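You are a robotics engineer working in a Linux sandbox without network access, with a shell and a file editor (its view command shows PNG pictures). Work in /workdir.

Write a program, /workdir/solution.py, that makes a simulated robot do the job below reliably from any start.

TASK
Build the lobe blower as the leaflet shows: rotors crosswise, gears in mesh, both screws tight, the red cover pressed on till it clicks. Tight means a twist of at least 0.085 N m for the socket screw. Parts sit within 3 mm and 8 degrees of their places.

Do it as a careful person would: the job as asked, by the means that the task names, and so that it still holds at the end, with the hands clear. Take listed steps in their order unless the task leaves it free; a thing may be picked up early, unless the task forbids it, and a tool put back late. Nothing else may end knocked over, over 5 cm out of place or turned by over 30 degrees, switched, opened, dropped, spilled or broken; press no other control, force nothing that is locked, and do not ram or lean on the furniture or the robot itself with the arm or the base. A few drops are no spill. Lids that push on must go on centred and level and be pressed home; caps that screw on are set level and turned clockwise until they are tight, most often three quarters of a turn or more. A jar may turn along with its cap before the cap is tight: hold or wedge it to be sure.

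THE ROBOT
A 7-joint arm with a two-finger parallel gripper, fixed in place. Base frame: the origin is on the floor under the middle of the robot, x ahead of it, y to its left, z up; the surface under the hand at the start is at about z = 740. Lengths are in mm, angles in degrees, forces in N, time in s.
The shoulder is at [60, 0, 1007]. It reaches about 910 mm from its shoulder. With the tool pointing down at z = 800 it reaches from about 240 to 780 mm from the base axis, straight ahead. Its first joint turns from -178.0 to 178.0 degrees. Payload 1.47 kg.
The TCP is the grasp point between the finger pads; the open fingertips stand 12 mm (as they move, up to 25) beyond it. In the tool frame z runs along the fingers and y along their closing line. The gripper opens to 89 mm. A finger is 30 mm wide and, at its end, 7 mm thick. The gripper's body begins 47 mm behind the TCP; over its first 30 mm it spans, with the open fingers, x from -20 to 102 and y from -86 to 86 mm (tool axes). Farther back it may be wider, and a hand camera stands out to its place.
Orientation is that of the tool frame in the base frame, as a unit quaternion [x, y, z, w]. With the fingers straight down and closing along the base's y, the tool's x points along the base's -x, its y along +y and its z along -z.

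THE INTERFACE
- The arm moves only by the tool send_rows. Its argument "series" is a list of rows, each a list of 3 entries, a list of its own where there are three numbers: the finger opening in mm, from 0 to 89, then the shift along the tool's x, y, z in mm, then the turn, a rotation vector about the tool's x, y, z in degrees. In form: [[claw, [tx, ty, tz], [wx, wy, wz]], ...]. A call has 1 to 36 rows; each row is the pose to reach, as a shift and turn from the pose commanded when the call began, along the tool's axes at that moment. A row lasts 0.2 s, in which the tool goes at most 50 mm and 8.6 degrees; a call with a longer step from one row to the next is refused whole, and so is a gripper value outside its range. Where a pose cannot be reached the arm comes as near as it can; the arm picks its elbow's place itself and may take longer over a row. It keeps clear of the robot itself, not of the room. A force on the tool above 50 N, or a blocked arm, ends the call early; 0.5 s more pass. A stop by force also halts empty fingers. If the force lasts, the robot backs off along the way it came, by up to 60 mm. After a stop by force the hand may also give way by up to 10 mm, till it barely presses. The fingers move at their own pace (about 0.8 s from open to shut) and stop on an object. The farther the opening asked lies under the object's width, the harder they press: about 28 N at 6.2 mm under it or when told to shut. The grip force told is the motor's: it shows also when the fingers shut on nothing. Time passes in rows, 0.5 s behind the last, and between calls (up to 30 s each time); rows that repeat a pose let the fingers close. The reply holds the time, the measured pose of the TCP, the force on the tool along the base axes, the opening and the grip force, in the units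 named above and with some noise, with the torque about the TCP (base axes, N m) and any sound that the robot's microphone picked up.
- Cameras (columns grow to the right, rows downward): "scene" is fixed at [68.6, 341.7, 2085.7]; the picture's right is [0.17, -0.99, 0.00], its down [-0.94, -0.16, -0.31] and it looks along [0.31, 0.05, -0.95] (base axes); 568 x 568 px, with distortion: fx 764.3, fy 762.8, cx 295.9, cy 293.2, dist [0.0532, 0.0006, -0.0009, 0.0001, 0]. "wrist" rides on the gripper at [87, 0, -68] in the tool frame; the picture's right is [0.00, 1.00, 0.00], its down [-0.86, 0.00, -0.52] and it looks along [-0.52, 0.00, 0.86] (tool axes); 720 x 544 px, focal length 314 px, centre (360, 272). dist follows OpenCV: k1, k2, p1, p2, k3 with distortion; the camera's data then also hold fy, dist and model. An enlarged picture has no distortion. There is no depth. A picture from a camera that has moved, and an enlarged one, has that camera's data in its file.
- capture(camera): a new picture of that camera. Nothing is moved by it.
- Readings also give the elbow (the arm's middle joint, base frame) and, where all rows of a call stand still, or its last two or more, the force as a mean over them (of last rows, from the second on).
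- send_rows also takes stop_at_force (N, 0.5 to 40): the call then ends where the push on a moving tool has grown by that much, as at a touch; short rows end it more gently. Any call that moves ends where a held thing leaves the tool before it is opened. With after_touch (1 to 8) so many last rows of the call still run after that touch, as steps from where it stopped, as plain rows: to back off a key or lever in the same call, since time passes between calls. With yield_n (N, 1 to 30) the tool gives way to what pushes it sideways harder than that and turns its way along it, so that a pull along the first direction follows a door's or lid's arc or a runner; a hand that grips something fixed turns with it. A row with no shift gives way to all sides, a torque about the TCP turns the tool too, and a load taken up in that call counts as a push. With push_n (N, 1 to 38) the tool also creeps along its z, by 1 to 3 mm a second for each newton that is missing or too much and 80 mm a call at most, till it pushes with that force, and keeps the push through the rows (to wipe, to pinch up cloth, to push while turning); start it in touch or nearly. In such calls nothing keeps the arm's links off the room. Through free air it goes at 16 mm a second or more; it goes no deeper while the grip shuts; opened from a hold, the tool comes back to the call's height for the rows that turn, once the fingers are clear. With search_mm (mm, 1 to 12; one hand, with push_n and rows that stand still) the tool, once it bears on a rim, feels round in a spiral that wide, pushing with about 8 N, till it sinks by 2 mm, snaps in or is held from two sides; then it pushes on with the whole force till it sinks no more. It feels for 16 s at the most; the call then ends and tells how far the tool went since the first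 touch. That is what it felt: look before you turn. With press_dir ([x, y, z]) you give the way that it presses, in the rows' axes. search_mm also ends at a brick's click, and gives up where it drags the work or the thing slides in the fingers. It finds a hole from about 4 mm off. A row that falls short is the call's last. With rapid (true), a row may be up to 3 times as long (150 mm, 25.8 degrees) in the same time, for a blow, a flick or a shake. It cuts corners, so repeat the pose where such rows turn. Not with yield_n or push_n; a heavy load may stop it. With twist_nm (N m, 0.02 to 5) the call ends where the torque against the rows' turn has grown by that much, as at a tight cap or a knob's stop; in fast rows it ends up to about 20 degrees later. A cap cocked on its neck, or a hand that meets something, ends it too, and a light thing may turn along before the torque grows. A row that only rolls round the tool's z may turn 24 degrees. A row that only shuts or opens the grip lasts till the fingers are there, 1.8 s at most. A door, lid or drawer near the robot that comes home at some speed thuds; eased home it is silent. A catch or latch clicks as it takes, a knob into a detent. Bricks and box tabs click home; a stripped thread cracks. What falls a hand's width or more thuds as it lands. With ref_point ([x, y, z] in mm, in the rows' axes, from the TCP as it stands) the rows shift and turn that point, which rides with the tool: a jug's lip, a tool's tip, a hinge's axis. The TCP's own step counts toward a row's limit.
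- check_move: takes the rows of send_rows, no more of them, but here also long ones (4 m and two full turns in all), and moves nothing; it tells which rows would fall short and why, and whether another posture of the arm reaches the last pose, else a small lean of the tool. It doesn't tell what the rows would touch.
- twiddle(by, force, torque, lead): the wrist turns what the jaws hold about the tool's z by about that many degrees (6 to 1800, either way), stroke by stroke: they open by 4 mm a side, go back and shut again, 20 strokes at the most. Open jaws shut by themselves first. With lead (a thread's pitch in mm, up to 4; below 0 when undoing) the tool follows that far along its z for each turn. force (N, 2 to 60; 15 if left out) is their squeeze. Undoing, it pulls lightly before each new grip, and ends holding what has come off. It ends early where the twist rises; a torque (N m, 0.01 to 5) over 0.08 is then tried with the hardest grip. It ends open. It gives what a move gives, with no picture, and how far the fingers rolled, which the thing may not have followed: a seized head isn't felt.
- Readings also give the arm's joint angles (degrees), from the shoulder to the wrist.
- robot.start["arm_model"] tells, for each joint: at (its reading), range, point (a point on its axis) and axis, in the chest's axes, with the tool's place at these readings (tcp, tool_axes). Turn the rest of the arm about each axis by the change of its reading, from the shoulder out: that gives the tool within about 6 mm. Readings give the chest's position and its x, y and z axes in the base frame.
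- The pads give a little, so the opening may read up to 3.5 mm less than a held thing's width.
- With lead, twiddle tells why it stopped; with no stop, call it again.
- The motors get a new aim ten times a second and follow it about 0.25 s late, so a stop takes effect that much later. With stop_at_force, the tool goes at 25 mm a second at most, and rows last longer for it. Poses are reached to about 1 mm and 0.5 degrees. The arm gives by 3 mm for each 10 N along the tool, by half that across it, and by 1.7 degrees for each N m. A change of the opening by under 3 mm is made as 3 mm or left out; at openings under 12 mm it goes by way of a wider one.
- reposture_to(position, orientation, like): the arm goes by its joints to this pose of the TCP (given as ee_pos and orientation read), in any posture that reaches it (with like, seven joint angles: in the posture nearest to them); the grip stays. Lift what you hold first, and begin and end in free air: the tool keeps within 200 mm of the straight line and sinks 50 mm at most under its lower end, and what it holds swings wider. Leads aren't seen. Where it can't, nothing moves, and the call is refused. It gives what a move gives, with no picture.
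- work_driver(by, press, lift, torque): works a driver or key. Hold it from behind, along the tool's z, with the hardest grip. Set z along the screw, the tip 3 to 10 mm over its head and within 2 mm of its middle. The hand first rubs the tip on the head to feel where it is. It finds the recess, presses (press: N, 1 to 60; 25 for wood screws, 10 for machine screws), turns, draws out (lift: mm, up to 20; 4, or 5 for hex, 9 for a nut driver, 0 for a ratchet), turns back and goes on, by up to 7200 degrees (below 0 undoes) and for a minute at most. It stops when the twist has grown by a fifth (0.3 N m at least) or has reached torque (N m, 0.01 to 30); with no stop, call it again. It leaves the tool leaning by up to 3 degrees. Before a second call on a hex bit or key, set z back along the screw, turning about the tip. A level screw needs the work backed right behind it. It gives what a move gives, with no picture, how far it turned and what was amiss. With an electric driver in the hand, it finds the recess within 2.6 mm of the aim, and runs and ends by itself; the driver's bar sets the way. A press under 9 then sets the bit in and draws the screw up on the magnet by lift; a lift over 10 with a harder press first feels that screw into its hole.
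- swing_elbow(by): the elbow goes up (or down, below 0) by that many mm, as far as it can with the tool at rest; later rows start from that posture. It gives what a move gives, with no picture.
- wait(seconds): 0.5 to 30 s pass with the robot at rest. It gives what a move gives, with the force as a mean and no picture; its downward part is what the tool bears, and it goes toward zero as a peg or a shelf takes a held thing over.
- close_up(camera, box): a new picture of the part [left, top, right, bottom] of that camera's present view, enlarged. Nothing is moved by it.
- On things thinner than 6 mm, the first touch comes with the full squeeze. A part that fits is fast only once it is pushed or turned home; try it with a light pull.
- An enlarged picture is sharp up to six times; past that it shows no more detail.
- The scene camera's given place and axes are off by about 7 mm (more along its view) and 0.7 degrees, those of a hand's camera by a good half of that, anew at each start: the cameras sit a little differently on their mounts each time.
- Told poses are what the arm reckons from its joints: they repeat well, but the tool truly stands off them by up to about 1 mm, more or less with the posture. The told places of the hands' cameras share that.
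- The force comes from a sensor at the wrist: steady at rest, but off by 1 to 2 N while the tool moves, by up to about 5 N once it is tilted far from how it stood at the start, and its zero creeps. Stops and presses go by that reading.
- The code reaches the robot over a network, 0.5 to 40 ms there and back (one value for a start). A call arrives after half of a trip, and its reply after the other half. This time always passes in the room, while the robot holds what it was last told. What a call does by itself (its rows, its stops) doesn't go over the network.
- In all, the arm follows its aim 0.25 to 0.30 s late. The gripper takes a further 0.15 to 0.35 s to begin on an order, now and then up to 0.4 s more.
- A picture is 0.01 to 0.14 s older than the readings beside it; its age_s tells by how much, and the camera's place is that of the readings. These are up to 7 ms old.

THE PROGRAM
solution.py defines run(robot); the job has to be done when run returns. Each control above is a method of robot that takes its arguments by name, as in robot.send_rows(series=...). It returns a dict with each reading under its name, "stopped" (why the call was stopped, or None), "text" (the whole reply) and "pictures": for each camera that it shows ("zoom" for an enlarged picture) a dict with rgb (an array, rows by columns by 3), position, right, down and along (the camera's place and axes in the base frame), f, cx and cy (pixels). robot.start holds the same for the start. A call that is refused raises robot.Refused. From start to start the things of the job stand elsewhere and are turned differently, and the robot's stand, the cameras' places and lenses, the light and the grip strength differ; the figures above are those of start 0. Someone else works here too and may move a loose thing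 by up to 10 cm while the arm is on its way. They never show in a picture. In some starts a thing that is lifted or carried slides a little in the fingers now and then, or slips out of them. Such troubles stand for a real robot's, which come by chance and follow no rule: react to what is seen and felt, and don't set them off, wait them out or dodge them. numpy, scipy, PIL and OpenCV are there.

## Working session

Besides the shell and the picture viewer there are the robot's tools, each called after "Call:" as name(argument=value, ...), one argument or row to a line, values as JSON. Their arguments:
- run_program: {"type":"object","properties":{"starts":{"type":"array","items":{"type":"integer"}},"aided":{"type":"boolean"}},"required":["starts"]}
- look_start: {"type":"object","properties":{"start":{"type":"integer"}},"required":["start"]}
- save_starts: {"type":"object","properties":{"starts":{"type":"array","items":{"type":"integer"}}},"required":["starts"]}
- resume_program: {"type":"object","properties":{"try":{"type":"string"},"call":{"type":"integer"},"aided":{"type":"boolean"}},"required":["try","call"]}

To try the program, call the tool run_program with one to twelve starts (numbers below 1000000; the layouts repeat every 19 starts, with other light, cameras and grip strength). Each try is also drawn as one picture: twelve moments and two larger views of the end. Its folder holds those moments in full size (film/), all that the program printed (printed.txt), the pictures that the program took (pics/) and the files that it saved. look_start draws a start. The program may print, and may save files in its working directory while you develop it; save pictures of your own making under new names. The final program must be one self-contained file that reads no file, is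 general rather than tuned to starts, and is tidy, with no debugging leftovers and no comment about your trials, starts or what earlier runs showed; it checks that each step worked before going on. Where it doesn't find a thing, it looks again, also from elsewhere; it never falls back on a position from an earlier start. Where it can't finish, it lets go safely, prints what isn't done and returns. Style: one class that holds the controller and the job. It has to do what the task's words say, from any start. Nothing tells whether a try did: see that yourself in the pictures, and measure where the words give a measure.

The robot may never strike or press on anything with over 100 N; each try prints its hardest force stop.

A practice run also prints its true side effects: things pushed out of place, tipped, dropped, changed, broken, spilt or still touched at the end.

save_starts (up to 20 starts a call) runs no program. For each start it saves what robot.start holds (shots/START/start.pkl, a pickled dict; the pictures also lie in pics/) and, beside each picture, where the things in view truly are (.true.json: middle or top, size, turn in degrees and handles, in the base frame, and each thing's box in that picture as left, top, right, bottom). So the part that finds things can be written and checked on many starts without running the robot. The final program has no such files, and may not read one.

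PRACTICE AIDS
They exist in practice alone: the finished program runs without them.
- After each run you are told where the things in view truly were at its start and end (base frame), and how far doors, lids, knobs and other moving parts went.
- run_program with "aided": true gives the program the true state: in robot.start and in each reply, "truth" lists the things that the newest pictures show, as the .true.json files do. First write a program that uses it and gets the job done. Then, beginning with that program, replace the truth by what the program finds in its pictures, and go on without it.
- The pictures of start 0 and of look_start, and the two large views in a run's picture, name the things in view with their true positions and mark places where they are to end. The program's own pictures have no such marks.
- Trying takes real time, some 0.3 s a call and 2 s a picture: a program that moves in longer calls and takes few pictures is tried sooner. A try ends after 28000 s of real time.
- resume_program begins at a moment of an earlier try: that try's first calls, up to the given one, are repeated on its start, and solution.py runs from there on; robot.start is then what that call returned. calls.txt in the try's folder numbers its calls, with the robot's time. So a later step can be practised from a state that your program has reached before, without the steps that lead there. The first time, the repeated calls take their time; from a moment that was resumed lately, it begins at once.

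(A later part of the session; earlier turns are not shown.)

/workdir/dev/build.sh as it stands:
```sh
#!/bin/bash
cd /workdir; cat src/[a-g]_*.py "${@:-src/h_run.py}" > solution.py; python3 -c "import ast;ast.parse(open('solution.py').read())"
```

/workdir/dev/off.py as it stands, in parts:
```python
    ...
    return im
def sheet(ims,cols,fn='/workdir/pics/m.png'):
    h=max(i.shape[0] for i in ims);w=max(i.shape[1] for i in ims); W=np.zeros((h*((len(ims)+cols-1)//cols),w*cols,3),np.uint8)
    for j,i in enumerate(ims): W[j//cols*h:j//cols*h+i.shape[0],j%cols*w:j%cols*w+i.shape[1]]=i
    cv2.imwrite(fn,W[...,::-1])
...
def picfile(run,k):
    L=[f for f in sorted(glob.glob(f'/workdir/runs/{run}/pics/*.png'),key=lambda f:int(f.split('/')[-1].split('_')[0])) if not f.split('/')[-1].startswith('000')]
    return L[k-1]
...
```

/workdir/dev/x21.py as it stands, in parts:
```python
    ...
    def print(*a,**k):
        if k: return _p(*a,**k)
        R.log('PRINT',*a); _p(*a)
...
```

```bash
cd /workdir; cat src/e_class.py
```

```text
# ---------------------------------------------------------------------------------- the job


class BlowerBuilder:
    """Drives the robot and builds the blower. A step that doesn't work raises RuntimeError."""

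    def __init__(self, robot):
        self.robot = robot
        self.eye = EYE
        self.eye_offsets = []
        self.table = 740.0
        self.things = []
        self.base = None
        self.overview = []
        self.held = self.hold = self.grip = self.width = None
        self.opening = 89.0
        self.clicked = False
        self.read(robot.start)
        self.aim = self.tool

    @property
    def troubles(self):
        """What a step raises when it doesn't work, when a picture can't be made sense of, or when it is refused."""
        return RuntimeError, ValueError, self.robot.Refused

    # ---------------------------------------------------------------------------- moving

    def read(self, reply):
        self.reply = reply
        self.tool = frame(reply["ee_pos"], Rotation.from_quat(reply["orientation"]).as_rotvec(degrees=True))
        self.wrench = np.r_[reply["wrist_force"], 1000 * np.array(reply["wrist_torque"])]
        self.clicked |= bool(re.search(r"heard:.*(snap|click)", reply.get("text", "")))
        if self.held:
            self.held.pose = self.tool @ self.grip
            if reply["opening"] < 0.45 * self.width or "left the tool" in (reply.get("stopped") or ""):
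                part, self.held, self.aim = self.held, None, self.tool
                part.pose, part.lost = flat(*part.pose[:2, 3], self.table), True
                raise RuntimeError(f"the {part.kind} slipped out of the fingers")

    def send(self, poses, **options):
        """Runs through tool poses, one a row; tells whether the robot stopped before their end."""
        for first in range(0, len(poses), 36):
            part = poses[first:first + 36]
            steps = [inv(self.aim) @ pose for pose in part]
            rows = [[float(self.opening), step[:3, 3].tolist(), turn_of(step).tolist()] for step in steps]
            self.read(self.robot.send_rows(series=rows, **options))
            self.aim = self.tool if self.reply["stopped"] else part[-1]
            if self.reply["stopped"]:
                return True
        return False

    def straight(self, goal, step=30.0, **options):
        distance, angle = apart(self.aim, goal)
        count = int(max(distance / step, angle / 8)) + 1
        return self.send([between(self.aim, goal, k / count) for k in range(1, count + 1)] + [goal], **options)

    def rest(self):
        """Stands still for a moment and tells the load on the tool."""
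        self.send([self.aim] * 2)
        return self.wrench

    def working_point(self):
        """The foot of what is held, or else the fingertips, in tool axes."""
        return self.grip[:3, 3] if self.held else fingertip(self.opening) * UP

    def worth_correcting(self, error):
        """An error of the tool's pose, with a tilt too small for the joints put as a shift of the working point."""
        if norm(error[3:]) > np.radians(0.7):
            return error
        return np.r_[error[:3] + np.cross(error[3:], self.tool[:3, :3] @ self.working_point()), 0, 0, 0]

    def settle(self, goal, tolerance=0.4):
        """Corrects what is left between the told pose and the goal."""
        for _ in range(5):
            error = self.worth_correcting(offset_of(self.tool, goal))
            if norm(error[:2]) < tolerance and abs(error[2]) < 2 * tolerance and not error[3:].any():
                break
            self.aim = with_offset(goal, 0.8 * error)
            self.straight(goal)

    def press(self, goal, force, tare, step=2.0, moment=np.inf):
        """Pushes straight down to goal, or till the push reaches force; tells how far short it stopped.

        It also stops at a moment that would turn the held part between the fingers. The arm gives sideways
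        and tips under load, so each step aims off by what it is about to give."""
        give, stuck = compliance(goal), 0.0
        push = np.r_[UP, np.cross(goal[:3, :3] @ self.working_point(), UP)]
        pinch = goal[:3, :3] @ (self.hold.pinch if self.held else self.working_point())
        slack = self.worth_correcting(offset_of(self.tool, self.aim) - give @ (self.wrench - tare))
        for _ in range(70):
            borne, height = self.wrench - tare, self.tool[2, 3]
            turning = borne[2] > 2 and abs((borne[3:] - np.cross(pinch, borne[:3])) @ goal[:3, 1]) > moment
            if height - goal[2, 3] < 0.3 or borne[2] > force or norm(borne[:3]) > 46 or turning:
                break
            slack += 0.6 * self.worth_correcting(offset_of(self.tool, self.aim) - give @ borne - slack)
            slack[2] = height - self.aim[2, 3] - (give @ push)[2] * borne[2]
            stride = step * (1 + 0.6 * (stuck > 0.8)) if stuck > 0.3 else min(step, height - goal[2, 3] + 0.2)
            target = shifted(goal, (height - (1 - stuck) * stride - goal[2, 3]) * UP)
            wanted = min(borne[2] + stuck * stride / give[2, 2], force + 1.5) * push
            command = with_offset(target, -give @ wanted - slack)
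            if self.send([between(self.aim, command, 0.5), command, command]):
                break
            stuck = np.clip(1 - (height - self.tool[2, 3]) / stride, 0, 1)
        return self.tool[2, 3] - goal[2, 3]

    def ease(self, tare):
        """Takes the load off the tool where it stands."""
        self.straight(with_offset(self.aim, compliance(self.tool) @ (self.wrench - tare) * 0.5), 8)
        self.straight(self.tool, 8)

    def set_opening(self, opening):
        self.opening = float(np.clip(opening, 0, 89))
        self.rest()

    def rise(self):
        """Goes straight up till the hand and its load are clear of the parts."""
        goal = self.above(self.tool, self.load())
        self.aim = self.tool
        self.straight(between(self.tool, goal, min(1, 25 / max(apart(self.tool, goal)[0], 1))), 6)
        self.straight(goal, 20)

    def repose(self, goal):
        """Goes to a pose by the joints, and so into the posture that the plans count on."""
        self.read(self.robot.reposture_to(position=goal[:3, 3].tolist(), like=posture(goal).joints.tolist(),
                                          orientation=Rotation.from_matrix(goal[:3, :3]).as_quat().tolist()))
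        self.aim = goal

    def travel(self, goal):
        """Goes to a pose in free air, round all that is known."""
        route = self.route(self.tool, goal, self.load())
        if route is None:
            raise RuntimeError("there is no free way")
        if self.send(route) or apart(self.tool, goal)[0] > 15:
            raise RuntimeError("the arm was stopped on its way")
        if abs(self.reply["joint angles"][2]) > 10:
            self.read(self.robot.swing_elbow(by=80))
        self.settle(goal, 1.5)

    # -------------------------------------------------------------------------- planning

    def load(self):
        return self.held and (self.held.kind, self.grip)

    def the(self, kind):
        return next(thing for thing in self.things if thing.kind == kind)

    def others(self, *without):
        """The things on the bench whose places are known."""
        return [thing for thing in self.things if not thing.lost and not any(thing is t for t in (self.held, *without))]

    def cloud(self, *without):
        """Points on all that stands on the bench."""
        return np.vstack([np.zeros((1, 3))] + [moved(t.pose, MODELS[t.kind].points) for t in self.others(*without)])

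    def lowest(self, tool, opening, load=None):
        """Height over the bench of the lowest point of the hand and its load."""
        carried = moved(tool @ load[1], MODELS[load[0]].points)[:, 2].min() if load else np.inf
        return min(underside(tool, opening), carried) - self.table

    def above(self, tool, load=None):
        """The pose straight above, from which the hand and its load can travel."""
        tops = [t.pose[2, 3] + MODELS[t.kind].height + 8 - self.table for t in self.others()
                if t.kind != "leaflet" and norm(t.pose[:2, 3] - tool[:2, 3]) < 70]
        return shifted(tool, max(max([CRUISE] + tops) - self.lowest(tool, 20, load), 0) * way_up(tool))

    def room(self, tool, opening, cloud, load=None):
        """Least distance of the arm, the hand and its load from the cloud; negative out of reach."""
        arm = posture(tool)
        if arm is None:
            return -99.0
        least, local = 30.0, moved(inv(tool), cloud)
        near = local[(abs(local - (20, 0, -135)) < (120, 120, 195)).all(1)]
        if len(near):
            least = min(least, gap(near, hand(round(opening))).min())
        if load:
            local, shape = moved(inv(load[1]), local), MODELS[load[0]]
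            near = local[norm(local, axis=1) < shape.size + 30]
            if len(near):
                least = min(least, gap(near, shape.solids).min())
        tall = cloud[cloud[:, 2] > min(arm.wrist[2], arm.elbow[2]) - 110]
        if len(tall):
            link = np.linspace(arm.elbow, arm.wrist, 10)
            least = min(least, norm(tall[:, None] - link, axis=2).min() - 80)
        return least

    def berth(self, kind, pose, grip, opening, cloud):
        """The hand's room when it holds a part at a pose, and on the way straight up from there."""
        tool = pose @ inv(grip)
        top = self.above(tool, (kind, grip))
        if not posture(tool) or not posture(top) or self.lowest(tool, opening - 8) < 0.4:
            return -99.0
        least = self.room(tool, opening, cloud)
        if least < 0:
            return least
        return min(least, *(self.room(between(tool, top, share), opening, cloud) for share in (0.2, 0.5, 1)))

    def best_seat(self, kind, seat, grip, width, cloud, sweep=0, period=None):
        """Of the turns in which a part suits its seat, the handiest one and its worth; negative if none will do.

        With sweep the hand also needs room to turn clockwise that far."""
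        best = (-1.0, seat)
        for turn in range(0, 360, period or (15 if sweep else MODELS[kind].period or 15)):
            poses = [flat(*seat[:3, 3], turn - part) @ frame(-seat[:3, 3]) @ seat
                     for part in np.unique(np.linspace(0, sweep, 4))]
            arms = [posture(pose @ inv(grip)) for pose in poses]
            if not all(arms) or np.ptp([arm.joints[6] for arm in arms]) > 180:
                continue
            strain = max(abs(arm.joints[6]) / 150 + abs(arm.joints[4]) / 40 + 20 / arm.joints[5] for arm in arms)
            if 9 - strain > best[0]:
                room = min(self.berth(kind, pose, grip, width + 6, cloud) for pose in poses)
                if room > 0.4:
                    best = max(best, (min(room, 4) + 5 - strain, poses[0]), key=lambda choice: choice[0])
        return best

    def route(self, start, goal, load=None):
        """Rows that lead from start to goal: straight on if that is free, else higher up and nearer in."""
        cloud, opening = self.cloud(), self.width if load else max(self.opening, self.reply["opening"])
        first, last = polar(start), polar(goal)
        ends = [self.room(pose, opening, cloud, load) for pose in (start, goal)]
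        needed = min(14, min(ends) - 1) if min(ends) > -90 else 5
        floor = min(self.lowest(start, opening, load), self.lowest(goal, opening, load), CRUISE) - 8
        for radius, rise in sorted(product((900, 620, 540, 460, 380), (0, 30, 70, 120, 200)),
                                   key=lambda way: way[1] + 0.3 * (900 - way[0])):
            for keep in (1, 0):
                stations = [first, last]
                for index, end in ((1, first), (-1, last)):
                    if rise or radius < 900:
                        over = end * (1, 1, 1, 1, keep, keep)
                        over[1:3] = min(end[1], radius), max(first[2], last[2]) + rise
                        stations.insert(index, over)
                rows = self.rows_through(stations)
                checks = [between(a, b, share) for a, b in zip(rows, rows[1:]) for share in (0.5, 1)]
                if all(map(posture, checks[3:])) and all(
                        self.lowest(pose, opening, load) > floor and self.room(pose, opening, cloud, load) > needed
                        for pose in checks[3::5] + checks[3:]):
                    return rows[1:]
        return None

    @staticmethod
    def rows_through(stations):
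        rows = [from_polar(*stations[0])]
        for start, end in zip(stations, stations[1:]):
            fine = [from_polar(*values) for values in np.linspace(start, end, 9)]
            count = int(8 * max(max(d / 40, a / 8) for d, a in map(apart, fine, fine[1:]))) + 1
            rows += [from_polar(*values) for values in np.linspace(start, end, count + 1)[1:]] + fine[-1:]
        return rows

    def choose_grasp(self, part, seats, sweep=0):
        """The grasp and opening with which a part can go to its seats, or else be put down in a handier way."""
        cloud, tilt, options = self.cloud(part), tilt_of(part.pose), []
        near = cloud[norm(cloud[:, :2] - part.pose[:2, 3], axis=1) < 400]
        upright = GRASPS[part.kind] if tilt < 40 else []
        for grasp in upright + (rescues(part.kind, part.pose, self.table) if tilt > 10 else []):
            tool = part.pose @ inv(grasp.grip)
            if posture(tool) and tool[2, 2] < -0.45 and abs(tool[2, 1]) < 0.6:
                options.append((grasp.cost + abs(polar(tool)[3] - polar(self.tool)[3]) / 150
                                + abs(posture(tool).joints[6]) / 150 + 4 * part.failed.count(grasp.name), grasp))
        racked = part.kind in RACKS and tilt < 10 and apart(part.pose, part.home)[0] < 15
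        for aim in ("seat",) if racked else ("seat", "stand", "lay"):
            best, spots = (np.inf,), [] if aim == "seat" else self.spots(part, aim == "lay")
            for cost, grasp in sorted(options, key=lambda option: option[0]):
                if cost > best[0] - 2 or aim == "seat" and not grasp.fits or (aim == "lay") != (grasp.tilt == 90):
                    continue
                for extra, enough in ((16, 6), (8, 0.8), (4, 0.8)):
                    opening = min(grasp.width + extra, 89)
                    room = self.berth(part.kind, part.pose, grasp.grip, opening, near)
                    if room > enough or room < -90:
                        break
                cost += 2 * (10 - min(room, 10)) + (extra < 16) + 4 * (extra < 8)
                if room < 0.8 or cost > best[0] - 2:
                    continue
                if aim == "seat":
                    worth = min(self.best_seat(part.kind, seat, grasp.grip, grasp.width, cloud, sweep)[0]
                                for seat in seats)
                else:
                    held = righted(part.kind, grasp.grip, -UP)
                    worth = -1 if self.parking(part, spots, held, grasp.width, grasp.tilt) is None else 7
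                if worth > 0 and cost + 9 - worth < best[0]:
                    best = (cost + 9 - worth, grasp, opening)
            if len(best) > 1:
                return best[1:]
        part.lost = True
        raise RuntimeError(f"there is no way to take the {part.kind}")

    def spots(self, part, lying=False):
        """Free places on the bench within easy reach, the best first.

        Those for a lying part have room for the hand to come leaning in along their x and take it again."""
        grid = [flat(*from_polar(azimuth, radius, self.table, 0)[:3, 3], azimuth)
                for azimuth in range(-90, 91, 4) for radius in (range(390, 591, 25) if lying else range(340, 641, 25))]
        places, shape = np.array(grid)[:, :3, 3], MODELS[part.kind]
        radius = norm(shape.points - shape.middle, axis=1).max()
        around = np.array([places + (radius + 25) * heading(angle) for angle in range(0, 360, 30)])
        inside = np.sort(likeness(self.overview, self.eye, "bench", around), axis=0)[2] > 0.4
        cloud, distance = self.cloud(part), norm((places - part.pose[:3, 3])[:, :2], axis=1)
        space = cKDTree(cloud[:, :2]).query(places[:, :2])[0] - radius
        spots = [grid[k] for k in np.argsort(distance / 15 - np.minimum(space, 60)) if inside[k] and space[k] > 8]
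        if not lying:
            return spots[:12]
        hands = [frame((-radius / 2, 0, 12), (0, -35, 0)) @ flat(0, 0, 25, turn) @ FINGERS_DOWN for turn in BOTH_WAYS]
        spots = (spot @ flat(yaw=turn) for spot in spots[:80] for turn in (0, 50, -50))
        roomy = (spot for spot in spots if any(self.room(spot @ tool, 70, cloud) > 12 for tool in hands))
        return list(islice(roomy, 20))

    def parking(self, part, spots, grip, width, tilt):
        """A pose in which a part that is so held can be put down at this tilt, in its rack or at one of the spots."""
        rest, cloud = landing(part.kind, grip, tilt), self.cloud(part)
        rest = shifted(rest, np.clip(0.6 - underside(rest @ inv(grip), width - 8), 0, 6) * UP * (tilt > 0))
        if tilt == 90:
            choices = [(spot @ rest, 360) for spot in spots]
        elif part.kind in RACKS:
            choices = [(part.home, period) for period in (360, 180, 15)[2 * (part.kind != "key"):]]
        else:
            choices = [(spot @ rest, 15) for spot in spots]
        for seat, period in choices:
            worth, pose = self.best_seat(part.kind, seat, grip, width, cloud, period=period)
            if worth > 0:
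                return pose
        return None
```

```bash
cd /workdir; cat src/f_look.py
```

```text
    # --------------------------------------------------------------------------- looking

    def picture(self, points=None, thing=None):
        """A wrist picture, enlarged to take in these points if any are given."""
        if points is None:
            picture = self.robot.capture(camera="wrist")["pictures"]["wrist"]
        else:
            pixels = project(LENS, self.tool @ self.eye, points)
            low, high = np.clip(pixels.min(0), 0, LENS.size), np.clip(pixels.max(0), 0, LENS.size)
            half = LENS.size * np.clip(((high - low) / LENS.size).max(), 1 / 6, 1) / 2
            middle = np.clip((low + high) / 2, half, LENS.size - half)
            box = np.r_[middle - half, middle + half].round().astype(int).tolist()
            picture = self.robot.close_up(camera="wrist", box=box)["pictures"]["zoom"]
        axes = Rotation.from_matrix(np.c_[picture["right"], picture["down"], picture["along"]])
        told = frame(picture["position"], axes.as_rotvec(degrees=True)) @ inv(EYE)
        self.eye_offsets.append(self.tool[:3, 3] - told[:3, 3])
        tool = shifted(told, np.median(self.eye_offsets, axis=0))
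        return make_view(picture, tool, self.blockers(tool, thing))

    def blockers(self, tool, thing=None):
        """The posed solids that can stand between the camera and a thing."""
        found = [(tool, hand(round(min(self.reply["opening"] + 1, 89)))[:10])]
        if self.held and self.held is not thing:
            found.append((tool @ self.grip, MODELS[self.held.kind].solids))
        return found + [(other.pose, MODELS[other.kind].solids) for other in self.others(thing)]

    def close_up(self, thing, margin=8.0):
        box = moved(thing.pose, corners(MODELS[thing.kind].solids).reshape(-1, 3))
        return self.picture(np.vstack([box + margin * heading(angle) for angle in range(0, 360, 45)]), thing)

    def outlook(self, thing, tool):
        """How many of a thing's edges would show from a tool pose, across the direction that they tell least about."""
        camera = tool @ self.eye
        edges = edges_of(thing.kind, thing.pose, camera, self.blockers(tool, thing))
        shown = (abs(project(LENS, camera, moved(thing.pose, edges.points)) - LENS.centre) < 0.95 * LENS.centre).all(1)
        return np.linalg.eigvalsh(edges.normals[shown, :2].T @ edges.normals[shown, :2])[0]

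    def free(self, poses):
        """Those of the tool poses that are well clear of everything and that the arm can get to."""
        cloud, opening = self.cloud(), self.width if self.held else self.opening
        return (pose for pose in poses if self.room(pose, opening, cloud, self.load()) > 10
                and self.route(self.tool, pose, self.load()) is not None)

    def vantages(self, point, height, spins, back=-25):
        """Free tool poses from which the camera sees a point, the nearest first; back makes the view more oblique."""
        azimuth, radius = polar(flat(*point))[:2]
        poses = [from_polar(azimuth, np.clip(radius, 300, 650) - inward, self.table + height, spin) @ flat(back)
                 for inward in (0, 70, 140) for spin in sorted(spins, key=lambda spin: abs(spin - polar(self.tool)[3]))]
        return self.free(pose for pose in poses
                         if (abs(project(LENS, pose @ self.eye, point) - LENS.centre) < 0.85 * LENS.centre).all())

    def look_round(self, point, height, spins, back, radius=None):
        """Pictures of a point from several sides, enlarged if the radius that matters is given."""
        views, ring = [], radius and np.array([point + radius * heading(angle) for angle in range(0, 360, 45)])
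        for spin in spins[::1 if polar(self.tool)[3] < 0 else -1]:
            for pose in islice(self.vantages(point, height, (spin, spin + 20, spin - 20), back), 1):
                self.travel(pose)
                views.append(self.picture(ring))
        return views

    def scan(self, spin=90):
        """Pictures of the whole bench from high up, taken round the robot both ways till the bench ends."""
        views, first = [], np.clip(polar(self.tool)[0], -75, 75)
        for way in (-1, 1):
            for azimuth in np.arange(first + 25 * (way > 0), 101 * way, 25 * way):
                self.travel(from_polar(azimuth, 500, self.table + 340, spin))
                views.append(self.picture())
                ray = [[from_polar(azimuth + 10 * way, radius, self.table, 0)[:3, 3] for radius in range(250, 850, 20)]]
                if likeness(views[-1:], self.eye, "bench", np.array(ray)).mean() < 0.05:
                    break
        return views

    def sightings(self, views, kind, area=BENCH, count=4):
        """What may be standing things of a kind in the pictures, other than those that are known, best first."""
        others = [thing for thing in self.others() if RACKS.get(thing.kind) != kind]
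        if kind in RACKS:
            racks = [thing for thing in others if thing.kind == RACKS[kind]]
            others = [thing for thing in others if thing.kind == kind]
            if kind != "key":
                return [pin for rack in racks for pin in pins(views, self.eye, kind, rack)
                        if all(apart(pin.pose, other.pose)[0] > 15 for other in others)][:count]
        found = candidates(views, self.eye, kind, self.table, area, others, count)
        return [thing for thing in found if thing.merit > 0.04]

    def take_stock(self, kinds):
        """Notes where the things of these kinds stand; those that don't show count as lost."""
        for kind in kinds:
            self.things = [thing for thing in self.things if thing.kind != kind]
            found = self.sightings(self.overview, kind, count=STOCK[kind] + 3)
            for index in range(STOCK[kind]):
                pose = found[index].pose if index < len(found) else flat(*self.tool[:2, 3], self.table)
                self.things.append(SimpleNamespace(kind=kind, pose=pose, home=pose, lost=index >= len(found),
                                                   seat=None, failed=[]))

    def survey(self):
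        """Finds all things on the bench."""
        self.straight(shifted(self.tool, max(self.table + 360 - self.tool[2, 3], 0) * UP))
        self.repose(from_polar(np.clip(polar(self.tool)[0], -75, 75), 500, self.table + 340, 90))
        for spin in (90, -90):
            self.overview += self.scan(spin)
            if self.eye is EYE:
                self.take_stock(["leaflet", "base", "key"])
                self.base = self.the("base")
                self.calibrate()
            self.take_stock([kind for kind in STOCK if kind != "base"])
            if not any(thing.lost for thing in self.things):
                return
        for thing in self.things:
            if thing.lost and thing.kind != "leaflet":
                self.find(thing)
                thing.home = thing.pose

    def calibrate(self):
        """Finds how the camera truly sits on the hand from views of the base with the hand turned and leaned."""
        self.find(self.base, 190)
        middle, views = moved(self.base.pose, (0, 0, 25)), []
        azimuth = polar(self.base.pose)[0]
        for spin, lean, height, back in ((-150, 0, 130, 0), (-75, 0, 130, 0), (0, 0, 130, 0), (75, 0, 130, 0),
                                         (150, 0, 130, 0), (90, 0, 200, 90), (90, -25, 135, 40), (90, 20, 135, -40),
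                                         (-90, 0, 120, 70), (-90, 20, 135, -40)):
            poses = [flat(*middle + (height + rise) * UP - inward * heading(azimuth) - back * heading(azimuth + spin),
                          azimuth + spin) @ FINGERS_DOWN @ frame(turn=(0, lean, 0))
                     for inward, rise in product((0, 40, 80, 120), (0, 30))]
            for pose in islice(self.free(poses), 1):
                self.travel(pose)
                views.append(self.close_up(self.base, 14))
        eye, pose, error = fit_eye(views, self.eye, self.base.pose)
        if len(views) < 5 or error > 0.25:
            raise RuntimeError("the camera couldn't be calibrated")
        self.eye, self.table = eye, pose[2, 3]
        self.base.pose = flat(*pose[:3, 3], yaw_of(pose) + 90 * (1 - out_side(views, eye, pose)))

    def spot(self, thing, reach=8.0):
        """Measures a thing from where the hand is; tells whether it is there."""
        view, kind, shape = self.close_up(thing, reach + 5), thing.kind, MODELS[thing.kind]
        turn = np.clip(300 / shape.size, 1.5, 4) * (shape.period > 0)
        pose, lean = thing.pose, 1.5 if kind in RACKS or tilt_of(thing.pose) > 2 else 0.02
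        for share in (1, 0.3):
            turns = np.unique(np.arange(-3, 4) * turn * share)
            pose = align([view], self.eye, kind, pose, reach * share, turns, reach * share / 7)[1]
        spread = (2, 2, 0.2 if self.eye is not EYE else 4, lean, lean, turn + 0.01)
        pivot = inv(pose) @ flat(*pose[:3, 3])
        pose, agree = max((fit([view], self.eye, kind, pose @ flat(yaw=tooth), spread, (1.5, 0.7), pivot)
                           for tooth in range(0, 180, 20 if kind == "gear" else 180)), key=lambda found: found[1])
        if agree < 0.55:
            return False
        if thing is self.base:
            self.move_base(pose)
        thing.pose, thing.lost = pose, False
        return True

    def move_base(self, pose):
        """Notes a new pose of the base and of all that is fitted to it."""
        shift = pose @ inv(self.base.pose)
        for thing in self.things:
            if thing is self.base or thing.seat is not None:
                thing.pose = shift @ thing.pose

    def inspect(self, thing, height=150, looks=2):
        """Goes to look at a thing, from more than one side if need be; tells whether it is there."""
        for spins in islice(((-90, -45, 0, 45, 90), (-135, 135), (0,)), looks):
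            for pose in islice(self.vantages(thing.pose[:3, 3], height, spins), 1):
                self.travel(pose)
                if self.spot(thing, 12):
                    return True
        return False

    def find(self, thing, height=150):
        """Makes sure where a thing is: looks at its place, then round that place, then all over the bench."""
        if not self.held:
            self.opening = 89.0
        if not thing.lost and tilt_of(thing.pose) < 20 and self.inspect(thing, height):
            return
        thing.lost, place = True, thing.pose[:3, 3].copy()
        for spin, enough in ((None, 3), (90, 3), (-90, 1.5)):
            views = self.scan(spin) if spin else self.look_round(place, 250, (-100, 0, 100), 50)
            area = BENCH if spin else [(centre - 200, centre + 200) for centre in place[:2]]
            if views and (self.recognise_part(thing, views, area, enough) if thing.kind in RESTS
                          else self.recognise_fixture(thing, views, area)):
                return
        raise RuntimeError(f"the {thing.kind} is nowhere to be seen")

    def recognise_fixture(self, thing, views, area):
        """Takes a close look at what may be the base or a rack in the pictures; tells whether it was found."""
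        yaw = yaw_of(thing.pose)
        for sighting in self.sightings(views, thing.kind, area)[:2]:
            if thing is self.base:
                self.move_base(sighting.pose @ flat(yaw=180 * (abs(wrap(yaw_of(sighting.pose) - yaw)) > 90)))
            else:
                thing.pose = sighting.pose
            if self.inspect(thing, 190, 1):
                return True
        return False

    def recognise_part(self, part, views, area, enough):
        """Looks from all sides at what may be a lost part, however it lies; tells whether it was found."""
        kind, cloud, ways = part.kind, self.cloud(), []
        alike = [other for other in self.others() if other.kind == kind]
        guesses = strays(views, self.eye, kind, self.table, area, self.others())
        if kind in RACKS:
            guesses += self.sightings(views, kind, area)[:1]
        guesses.sort(key=lambda guess: min(norm((guess.pose - part.pose)[:2, 3]), 250) / 1500 - guess.merit)
        for _ in range(6):
            if not guesses or ways and ways[0].agree > 0.6 and ways[0].evidence > 4.5:
                break
            place = middle_of(kind, guesses[0].pose)
            here = [guess.pose for guess in guesses if norm(middle_of(kind, guess.pose) - place) < 30]
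            guesses = [guess for guess in guesses if norm(middle_of(kind, guess.pose) - place) >= 30]
            radius = norm(MODELS[kind].points - MODELS[kind].middle, axis=1).max() + 20
            close = self.look_round(place, 150, (-135, -45, 45, 135), 25, radius)
            top = max([self.table, *cloud[norm(cloud[:, :2] - place[:2], axis=1) < 10, 2]])
            if len(close) > 1:
                ways += [way for way in make_out(close, self.eye, kind, here[:3], {self.table, top})
                         if not any(overlap(kind, way.pose, other) for other in alike if other.seat is None)]
                ways.sort(key=lambda way: -way.evidence)
        if ways and ways[0].agree > 0.5 and ways[0].evidence > enough:
            part.pose, part.lost = ways[0].pose, False
        return not part.lost

    def measure_grip(self, clear=False):
        """Finds how the held part sits in the fingers now; tells whether it could be made out.

        One picture hardly tells a shift along the line of sight, so the part is taken to have stayed, settled,
        slid straight up or down, or slid and turned. Unless the bench behind it is clear, a change is doubted."""
        kind, view = self.held.kind, self.close_up(self.held, 20 if clear else 14)
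        start, pads = view.tool @ self.grip, view.tool @ frame(self.hold.pinch)
        pivot = inv(start) @ pads @ frame(turn=(0, np.degrees(np.arctan2(pads[2, 0], pads[2, 2])), 0))
        firm, trusted, merit, support = self.hold.fits, clear and self.hold.fits, -1.0, []
        slides, turns = np.arange(-10, 10.1, 0.5), np.r_[-30:31] if firm else np.r_[-90:-30:3, -30:30, 30:91:3]
        for turns, slides, spread, doubt, enough in (
                ([0], [0], (0.05, 0.3, 0.05, 0.2, 0.03, 0.2), 0, 2),
                ([0], [0], (0.7, 0.3, 0.05, 0.3, 0.7, 1), -0.05 if trusted else 0.05, 2 if firm else 0.5),
                ([0], slides, (0.05, 0.3, 2, 0.3, 0.15, 1), 0.05, 2 if firm else 0.5),
                (turns, slides, (0.15, 0.3, 1, 0.3, 2, 1), 0.1 if trusted else 0.15, 0.85 if trusted else 0.5)):
            if merit > enough:
                break
            guess = slid(view, self.eye, kind, start, pivot, turns, slides)
            spread = np.array(spread) * (1 if clear else (1, 0.2, 1, 0.2, 1, 1))
            fitted, share = fit([view], self.eye, kind, guess, spread, (1.5, 0.7), pivot)
            support.append(crosswise(view, self.eye, kind, fitted))
            drift = max(abs((moved(fitted, point) - moved(start, point)) @ (start @ pivot)[:3, 0])
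                        for point in (pivot[:3, 3], np.zeros(3)))
            worth = support[-1][0] / max(support[0][1], support[-1][1], 1) - doubt - 0.06 * drift * (len(slides) == 1)
            if worth > merit and (len(slides) == 1 or np.dot(apart(start, fitted), (1, 0.4)) > 2):
                pose, agree, merit = fitted, share, worth
        if agree > 0.45:
            self.grip = inv(view.tool) @ pose
        return agree > 0.45

    def study_grip(self):
        """Takes the held part up to where bare bench shows behind it, and measures there how it is held."""
        cloud, top = self.cloud(), self.above(self.tool, self.load())
        shape = project(LENS, self.eye, moved(self.grip, MODELS[self.held.kind].points))

        def clutter(pose):
            behind = project(LENS, pose @ self.eye, cloud)
            return ((behind > shape.min(0) - 8) & (behind < shape.max(0) + 8)).all(1).sum() + apart(pose, top)[0] / 10

        poses = [top] + [shifted(top, way * heading(angle) + 15 * UP)
                         for way, angle in product((45, 90, 140), range(0, 360, 45))]
        self.travel(next(self.free(sorted(poses, key=clutter)), top))
        self.measure_grip(clear=True)
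```

```bash
cd /workdir; dev/build.sh; cp -r src src_035; cp solution.py dev/final_035.py; tail -5 solution.py; grep -n "truth\|open(" solution.py
```

```text
        self.straight(shifted(self.tool, 60 * UP))


def run(robot):
    BlowerBuilder(robot).build()
```

Call:
run_program(
  starts=[103,100,101,102],
)

```text
start 103: the program ran to its end; ended at 2472 s after 1840 calls; force stops 2, the hardest at 54 N; side effects: none; picture: runs/035_start103/film.png
truly, at the start (base frame, mm): blower base plate middle [437.0, 336.0, 752.0], turned 42.0 degrees; rotor casing middle [264.0, 412.0, 758.0], turned -48.0 degrees; head plate middle [591.0, 196.0, 749.0], turned 53.0 degrees; sealed bearing middle [338.0, 434.0, 747.0], turned -5.0 degrees; sealed bearing middle [143.0, 518.0, 747.0], turned -123.0 degrees; dowel pin middle [375.0, 573.0, 781.0], turned -45.0 degrees; lobe rotor middle [228.0, 612.0, 785.0], turned 62.0 degrees; timing gear middle [721.0, 318.0, 748.0], turned -17.0 degrees; sealed bearing middle [283.0, 765.0, 747.0], turned -131.0 degrees; sealed bearing middle [163.0, 458.0, 747.0], turned -19.0 degrees; dowel pin middle [403.0, 544.0, 781.0], turned -45.0 degrees; lobe rotor middle [498.0, 466.0, 785.0], turned -130.0 degrees; timing gear middle [522.0, 87.0, 748.0], turned 158.0 degrees; socket screw middle [704.0, 258.0, 775.0], turned -45.0 degrees; socket screw middle [732.0, 230.0, 775.0], turned -45.0 degrees; gear cover middle [717.0, 99.0, 759.0], turned 51.0 degrees
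truly, at the end (base frame, mm): blower base plate middle [436.0, 337.0, 752.0], turned 42.0 degrees; rotor casing middle [436.0, 337.0, 783.0], turned -138.0 degrees; head plate middle [436.0, 336.0, 811.0], turned 42.0 degrees; dowel pin middle [485.0, 361.0, 786.0], turned -62.0 degrees; dowel pin middle [387.0, 312.0, 786.0], turned -92.0 degrees; socket screw middle [465.0, 383.0, 787.0], turned 174.0 degrees; gear cover middle [436.0, 336.0, 831.0], turned -138.0 degrees; leaflet middle [700.0, 569.0, 873.0], turned -42.0 degrees; hex key middle [777.0, 184.0, 802.0], turned 47.0 degrees
Trying again, as the screw stands beside its thread.
Trying again, as the screw stands beside its thread.
Trying again, as the screw slipped out of the fingers.
Trying again, as the fingers missed the screw.
Trying again, as the screw's head isn't down.
Trying again, as the screw's head isn't down.
Trying again, as the bearing doesn't bear on its seat.
The blower is built.

start 100: the program ran to its end; ended at 1890 s after 1408 calls; force stops 0; side effects: none; picture: runs/035_start100/film.png
truly, at the start (base frame, mm): blower base plate middle [457.0, 210.0, 752.0], turned 26.0 degrees; rotor casing middle [264.0, 379.0, 758.0], turned 28.0 degrees; head plate middle [671.0, -82.0, 749.0], turned 43.0 degrees; sealed bearing middle [324.0, 614.0, 747.0], turned -56.0 degrees; sealed bearing middle [374.0, 352.0, 747.0], turned 28.0 degrees; dowel pin middle [304.0, 502.0, 781.0], turned -45.0 degrees; lobe rotor middle [378.0, 511.0, 785.0], turned -101.0 degrees; timing gear middle [522.0, 30.0, 748.0], turned -178.0 degrees; sealed bearing middle [194.0, 303.0, 747.0], turned -169.0 degrees; sealed bearing middle [122.0, 464.0, 747.0], turned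 66.0 degrees; dowel pin middle [332.0, 474.0, 781.0], turned -45.0 degrees; lobe rotor middle [313.0, 263.0, 785.0], turned 164.0 degrees; timing gear middle [566.0, 118.0, 748.0], turned -154.0 degrees; socket screw middle [633.0, 187.0, 775.0], turned -45.0 degrees; socket screw middle [661.0, 159.0, 775.0], turned -45.0 degrees; gear cover middle [333.0, 112.0, 759.0], turned 117.0 degrees
truly, at the end (base frame, mm): blower base plate middle [457.0, 210.0, 752.0], turned 26.0 degrees; rotor casing middle [457.0, 209.0, 783.0], turned -154.0 degrees; head plate middle [456.0, 209.0, 811.0], turned 26.0 degrees; dowel pin middle [510.0, 220.0, 786.0], turned -108.0 degrees; socket screw middle [498.0, 247.0, 787.0], turned -18.0 degrees; gear cover middle [456.0, 209.0, 831.0], turned -154.0 degrees; hex key middle [707.0, 114.0, 802.0], turned 43.0 degrees; leaflet middle [601.0, 583.0, 873.0], turned -40.0 degrees
Trying again, as the hand met something on its way down.
Trying again, as the gear slipped out of the fingers.
The blower is built.

start 101: the program ran to its end; ended at 1914 s after 1444 calls; force stops 0; side effects: none; picture: runs/035_start101/film.png
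truly, at the start (base frame, mm): blower base plate middle [323.0, 340.0, 752.0], turned -137.0 degrees; rotor casing middle [122.0, 336.0, 758.0], turned 135.0 degrees; head plate middle [551.0, 380.0, 749.0], turned 28.0 degrees; sealed bearing middle [100.0, 457.0, 747.0], turned 136.0 degrees; sealed bearing middle [124.0, 562.0, 747.0], turned -38.0 degrees; dowel pin middle [269.0, 537.0, 781.0], turned -45.0 degrees; lobe rotor middle [185.0, 442.0, 785.0], turned -38.0 degrees; timing gear middle [742.0, 41.0, 748.0], turned -115.0 degrees; sealed bearing middle [100.0, 744.0, 747.0], turned -95.0 degrees; sealed bearing middle [161.0, 524.0, 747.0], turned 82.0 degrees; dowel pin middle [297.0, 509.0, 781.0], turned -45.0 degrees; lobe rotor middle [491.0, 459.0, 785.0], turned 79.0 degrees; timing gear middle [448.0, 37.0, 748.0], turned -9.0 degrees; socket screw middle [598.0, 223.0, 775.0], turned -45.0 degrees; socket screw middle [626.0, 194.0, 775.0], turned -45.0 degrees; gear cover middle [421.0, 148.0, 759.0], turned 103.0 degrees
truly, at the end (base frame, mm): blower base plate middle [323.0, 340.0, 752.0], turned -137.0 degrees; rotor casing middle [323.0, 340.0, 783.0], turned 43.0 degrees; head plate middle [323.0, 340.0, 811.0], turned 43.0 degrees; dowel pin middle [371.0, 366.0, 786.0], turned -91.0 degrees; socket screw middle [351.0, 388.0, 787.0], turned 0.0 degrees; gear cover middle [323.0, 340.0, 831.0], turned 43.0 degrees; leaflet middle [633.0, 560.0, 873.0], turned -46.0 degrees; hex key middle [671.0, 149.0, 802.0], turned 44.0 degrees
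Trying again, as the casing doesn't sit in its place.
Trying again, as the casing doesn't sit in its place.
The blower is built.

start 102: the program ran to its end; ended at 1699 s after 1303 calls; force stops 0; side effects: none; picture: runs/035_start102/film.png
truly, at the start (base frame, mm): blower base plate middle [504.0, 306.0, 752.0], turned 70.0 degrees; rotor casing middle [270.0, 318.0, 758.0], turned -125.0 degrees; head plate middle [354.0, 176.0, 749.0], turned 8.0 degrees; sealed bearing middle [315.0, 571.0, 747.0], turned 56.0 degrees; sealed bearing middle [91.0, 447.0, 747.0], turned 88.0 degrees; dowel pin middle [304.0, 502.0, 781.0], turned -45.0 degrees; lobe rotor middle [430.0, 432.0, 785.0], turned -20.0 degrees; timing gear middle [484.0, 91.0, 748.0], turned 113.0 degrees; sealed bearing middle [239.0, 204.0, 747.0], turned -92.0 degrees; sealed bearing middle [68.0, 617.0, 747.0], turned -125.0 degrees; dowel pin middle [332.0, 474.0, 781.0], turned -45.0 degrees; lobe rotor middle [367.0, 642.0, 785.0], turned 165.0 degrees; timing gear middle [660.0, -154.0, 748.0], turned -48.0 degrees; socket screw middle [633.0, 187.0, 775.0], turned -45.0 degrees; socket screw middle [661.0, 159.0, 775.0], turned -45.0 degrees; gear cover middle [528.0, 10.0, 759.0], turned -131.0 degrees
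truly, at the end (base frame, mm): blower base plate middle [503.0, 306.0, 752.0], turned 70.0 degrees; rotor casing middle [503.0, 305.0, 783.0], turned -110.0 degrees; head plate middle [503.0, 306.0, 811.0], turned 70.0 degrees; dowel pin middle [535.0, 350.0, 786.0], turned -79.0 degrees; dowel pin middle [471.0, 261.0, 786.0], turned -94.0 degrees; socket screw middle [499.0, 251.0, 787.0], turned -59.0 degrees; socket screw middle [507.0, 361.0, 787.0], turned -154.0 degrees; gear cover middle [503.0, 306.0, 831.0], turned -111.0 degrees; leaflet middle [634.0, 525.0, 873.0], turned -40.0 degrees; hex key middle [706.0, 111.0, 802.0], turned 46.0 degrees
The blower is built.
```

```bash
cd /workdir; ls runs/035_start103 runs/035_start103/film; ls runs/035_start103/pics | wc -l; head -30 runs/035_start103/calls.txt; grep -n -i "force\b.*stop\|stopped\|54" runs/035_start103/calls.txt | head -20
```

```text
runs/035_start103:
calls.txt
film
film.png
pics
printed.txt
solution.py

runs/035_start103/film:
00_0s.png
01_62s.png
02_145s.png
03_229s.png
04_354s.png
05_539s.png
06_823s.png
07_1017s.png
08_1278s.png
09_1573s.png
10_2039s.png
11_2472s.png
264
1 1.4 s send_rows
2 3.1 s reposture_to
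3 4.1 s send_rows
4 4.1 s capture
5 6.2 s send_rows
6 6.2 s capture
7 8.2 s send_rows
8 9.1 s swing_elbow
9 9.1 s capture
10 13.5 s send_rows
11 14.4 s swing_elbow
12 14.4 s capture
13 16.4 s send_rows
14 17.2 s swing_elbow
15 17.3 s capture
16 26.4 s send_rows
17 26.5 s close_up
18 33.6 s send_rows
19 34.4 s swing_elbow
20 34.5 s close_up
21 37.3 s send_rows
22 37.3 s close_up
23 40.1 s send_rows
24 40.1 s close_up
25 43.0 s send_rows
26 43.8 s swing_elbow
27 43.9 s close_up
28 46.7 s send_rows
29 47.5 s swing_elbow
30 47.6 s close_up
54:54 98.5 s send_rows
100:100 154.3 s send_rows
154:154 226.5 s send_rows
178:178 254.4 s send_rows
254:254 347.6 s send_rows
260:260 354.5 s send_rows
354:354 473.8 s send_rows
408:408 540.3 s send_rows
409:409 542.1 s send_rows
410:410 543.1 s send_rows
411:411 543.1 s close_up
412:412 546.2 s send_rows
413:413 547.1 s swing_elbow
414:414 547.1 s close_up
415:415 548.3 s send_rows
416:416 549.2 s swing_elbow
419:419 554.3 s send_rows
454:454 597.0 s send_rows
540:540 703.2 s send_rows
541:541 704.2 s send_rows
```

View /workdir/runs/035_start103/film.png

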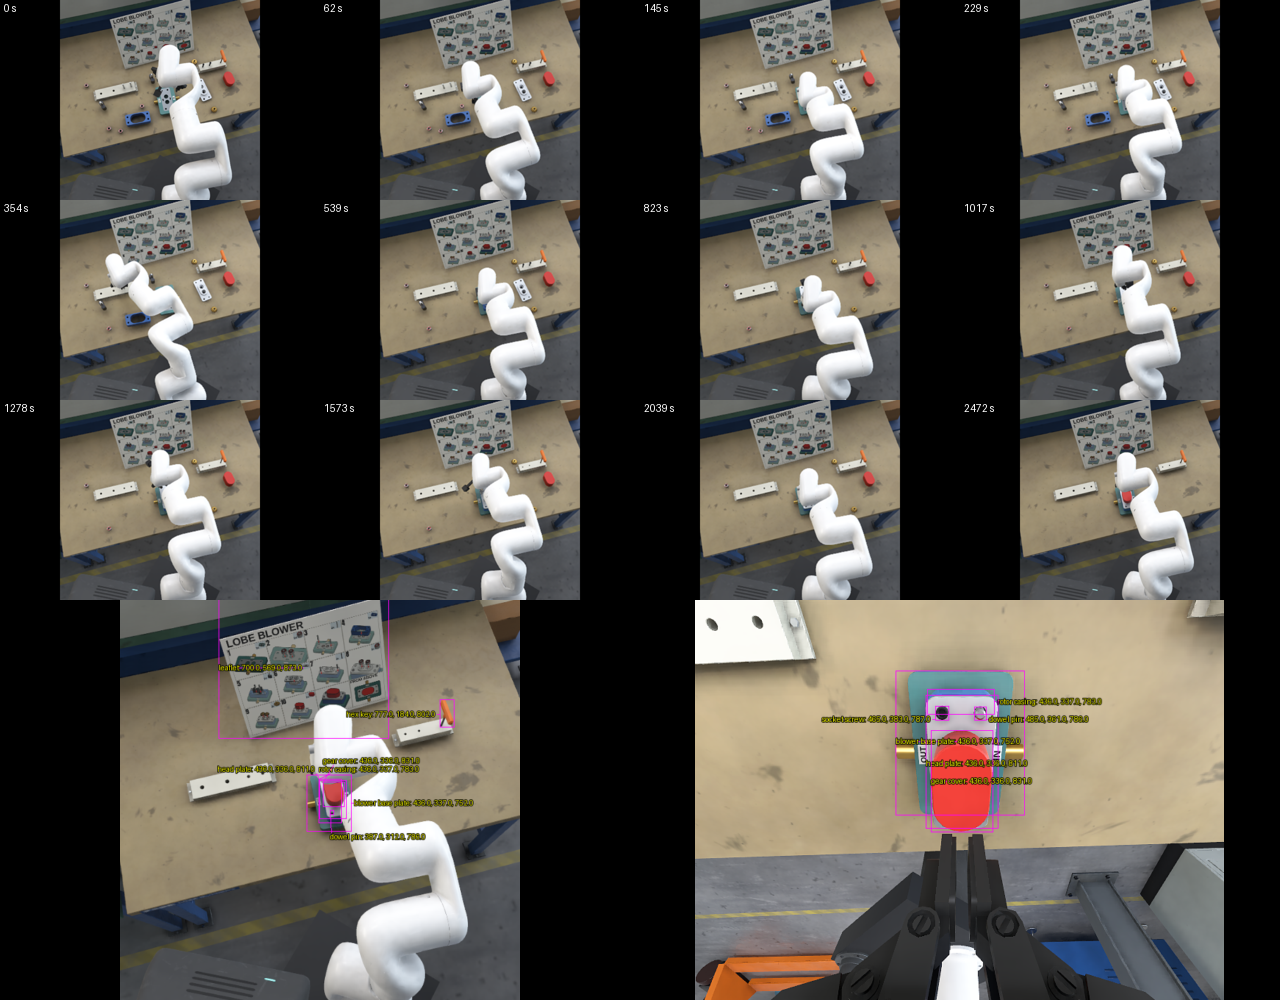

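```bash
cd /workdir; cat runs/035_start103/printed.txt; ls runs/035_start103/pics | head -8; grep -n "capture\|close_up" runs/035_start103/calls.txt | awk '{printf "%d:%s@%s ", NR, $1, $2}' | sed 's/[0-9]*:\([0-9]*\)@/\1@/g'; echo; cat dev/gv.py
```

```text
Trying again, as the screw stands beside its thread.
Trying again, as the screw stands beside its thread.
Trying again, as the screw slipped out of the fingers.
Trying again, as the fingers missed the screw.
Trying again, as the screw's head isn't down.
Trying again, as the screw's head isn't down.
Trying again, as the bearing doesn't bear on its seat.
The blower is built.
000_scene.json
000_scene.png
000_wrist.json
000_wrist.png
004_wrist.json
004_wrist.png
007_wrist.json
007_wrist.png
1:4@4.1 2:6@6.2 3:9@9.1 4:12@14.4 5:15@17.3 6:17@26.5 7:20@34.5 8:22@37.3 9:24@40.1 10:27@43.9 11:30@47.6 12:33@50.9 13:36@53.4 14:39@56.2 15:41@61.8 16:43@63.2 17:46@84.6 18:56@99.4 19:58@102.0 20:61@106.9 21:118@176.8 22:128@191.3 23:130@194.6 24:133@199.7 25:190@268.8 26:199@281.0 27:201@283.7 28:205@289.4 29:256@348.5 30:266@361.9 31:268@365.2 32:271@370.4 33:315@422.2 34:328@441.2 35:331@446.0 36:335@449.7 37:358@478.3 38:360@481.7 39:368@493.4 40:370@495.3 41:373@499.6 42:411@543.1 43:414@547.1 44:424@559.7 45:427@565.1 46:431@570.4 47:472@617.1 48:474@619.4 49:481@632.6 50:484@636.7 51:488@640.1 52:521@678.0 53:523@681.2 54:531@691.9 55:534@696.2 56:538@700.9 57:597@771.5 58:607@783.1 59:610@786.2 60:614@790.9 61:754@996.8 62:765@1011.9 63:767@1016.7 64:771@1021.4 65:829@1091.7 66:838@1104.0 67:840@1106.4 68:843@1110.8 69:846@1130.2 70:849@1133.3 71:851@1136.6 72:854@1140.8 73:864@1189.5 74:867@1191.8 75:869@1193.7 76:872@1197.2 77:875@1203.3 78:878@1205.8 79:881@1209.2 80:883@1212.0 81:886@1216.4 82:889@1234.9 83:892@1238.0 84:894@1241.3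 85:897@1245.5 86:899@1278.4 87:909@1291.1 88:911@1293.7 89:914@1297.6 90:1173@1638.2 91:1174@1638.6 92:1236@1722.4 93:1239@1724.8 94:1251@1738.1 95:1254@1746.8 96:1258@1751.3 97:1297@1801.0 98:1332@1847.1 99:1360@1885.5 100:1364@1890.1 101:1398@1932.0 102:1402@1939.0 103:1406@1944.6 104:1436@1984.8 105:1445@1998.2 106:1448@2003.2 107:1452@2006.4 108:1548@2118.5 109:1557@2132.9 110:1560@2134.8 111:1564@2141.9 112:1578@2157.8 113:1588@2172.2 114:1590@2176.3 115:1593@2178.7 116:1655@2249.9 117:1666@2265.3 118:1668@2269.0 119:1672@2272.2 120:1705@2307.6 121:1707@2310.4 122:1715@2323.3 123:1718@2327.8 124:1721@2330.3 125:1750@2362.2 126:1753@2367.9 127:1764@2385.7 128:1767@2392.6 129:1771@2395.7 130:1836@2467.9 
import sys; A=sys.argv[1:]
exec(open('dev/off.py').read())
ims=[]
for a in A:
    run,ks=a.split(':'); C=ctx(run)
    for k in map(int,ks.split(',')):
        c=next(c for c in C if c['pic']==k and c['name']!='find'); st=c['state'][0]; v=view_of(run,c)
        if c['name']=='measure_grip': kind,pose=st['held'].kind,v.tool@c['grip']
        else: kind,pose=c['state'][1][0].kind,c['state'][1][0].pose
        ims.append(label(draw(v,st['eye'],kind,pose,crop=480),'%s %d'%(run,k)))
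sheet(ims,min(len(ims),4)); print('ok')
```

```bash
cd /workdir; cat > dev/pm.py <<'E'
import sys,glob,cv2,numpy as np
# montage of a run's own pictures: pm.py RUN from to [cols] [width]   (indexes in file order) or comma list
run=sys.argv[1]; fs=sorted([f for f in glob.glob(f'/workdir/runs/{run}/pics/*.png') if '/000_' not in f],key=lambda f:int(f.split('/')[-1].split('_')[0]))
ks=[]
for a in sys.argv[2].split(','):
    ks+=list(range(int(a.split('-')[0]),int(a.split('-')[-1])+1))
cols=int(sys.argv[3]) if len(sys.argv)>3 else 5; w=int(sys.argv[4]) if len(sys.argv)>4 else 300; h=w*544//720
ims=[]
for k in ks:
    im=cv2.resize(cv2.imread(fs[k-1]),(w,h),interpolation=cv2.INTER_AREA); cv2.putText(im,str(k),(4,18),0,.6,(0,255,255),2); ims.append(im)
while len(ims)%cols: ims.append(0*ims[0])
cv2.imwrite('/workdir/pics/m.png',np.vstack([np.hstack(ims[i:i+cols]) for i in range(0,len(ims),cols)])); print(len(fs))
E
python3 dev/pm.py 035_start103 57-72,86-99 6 260
```

```text
130
```

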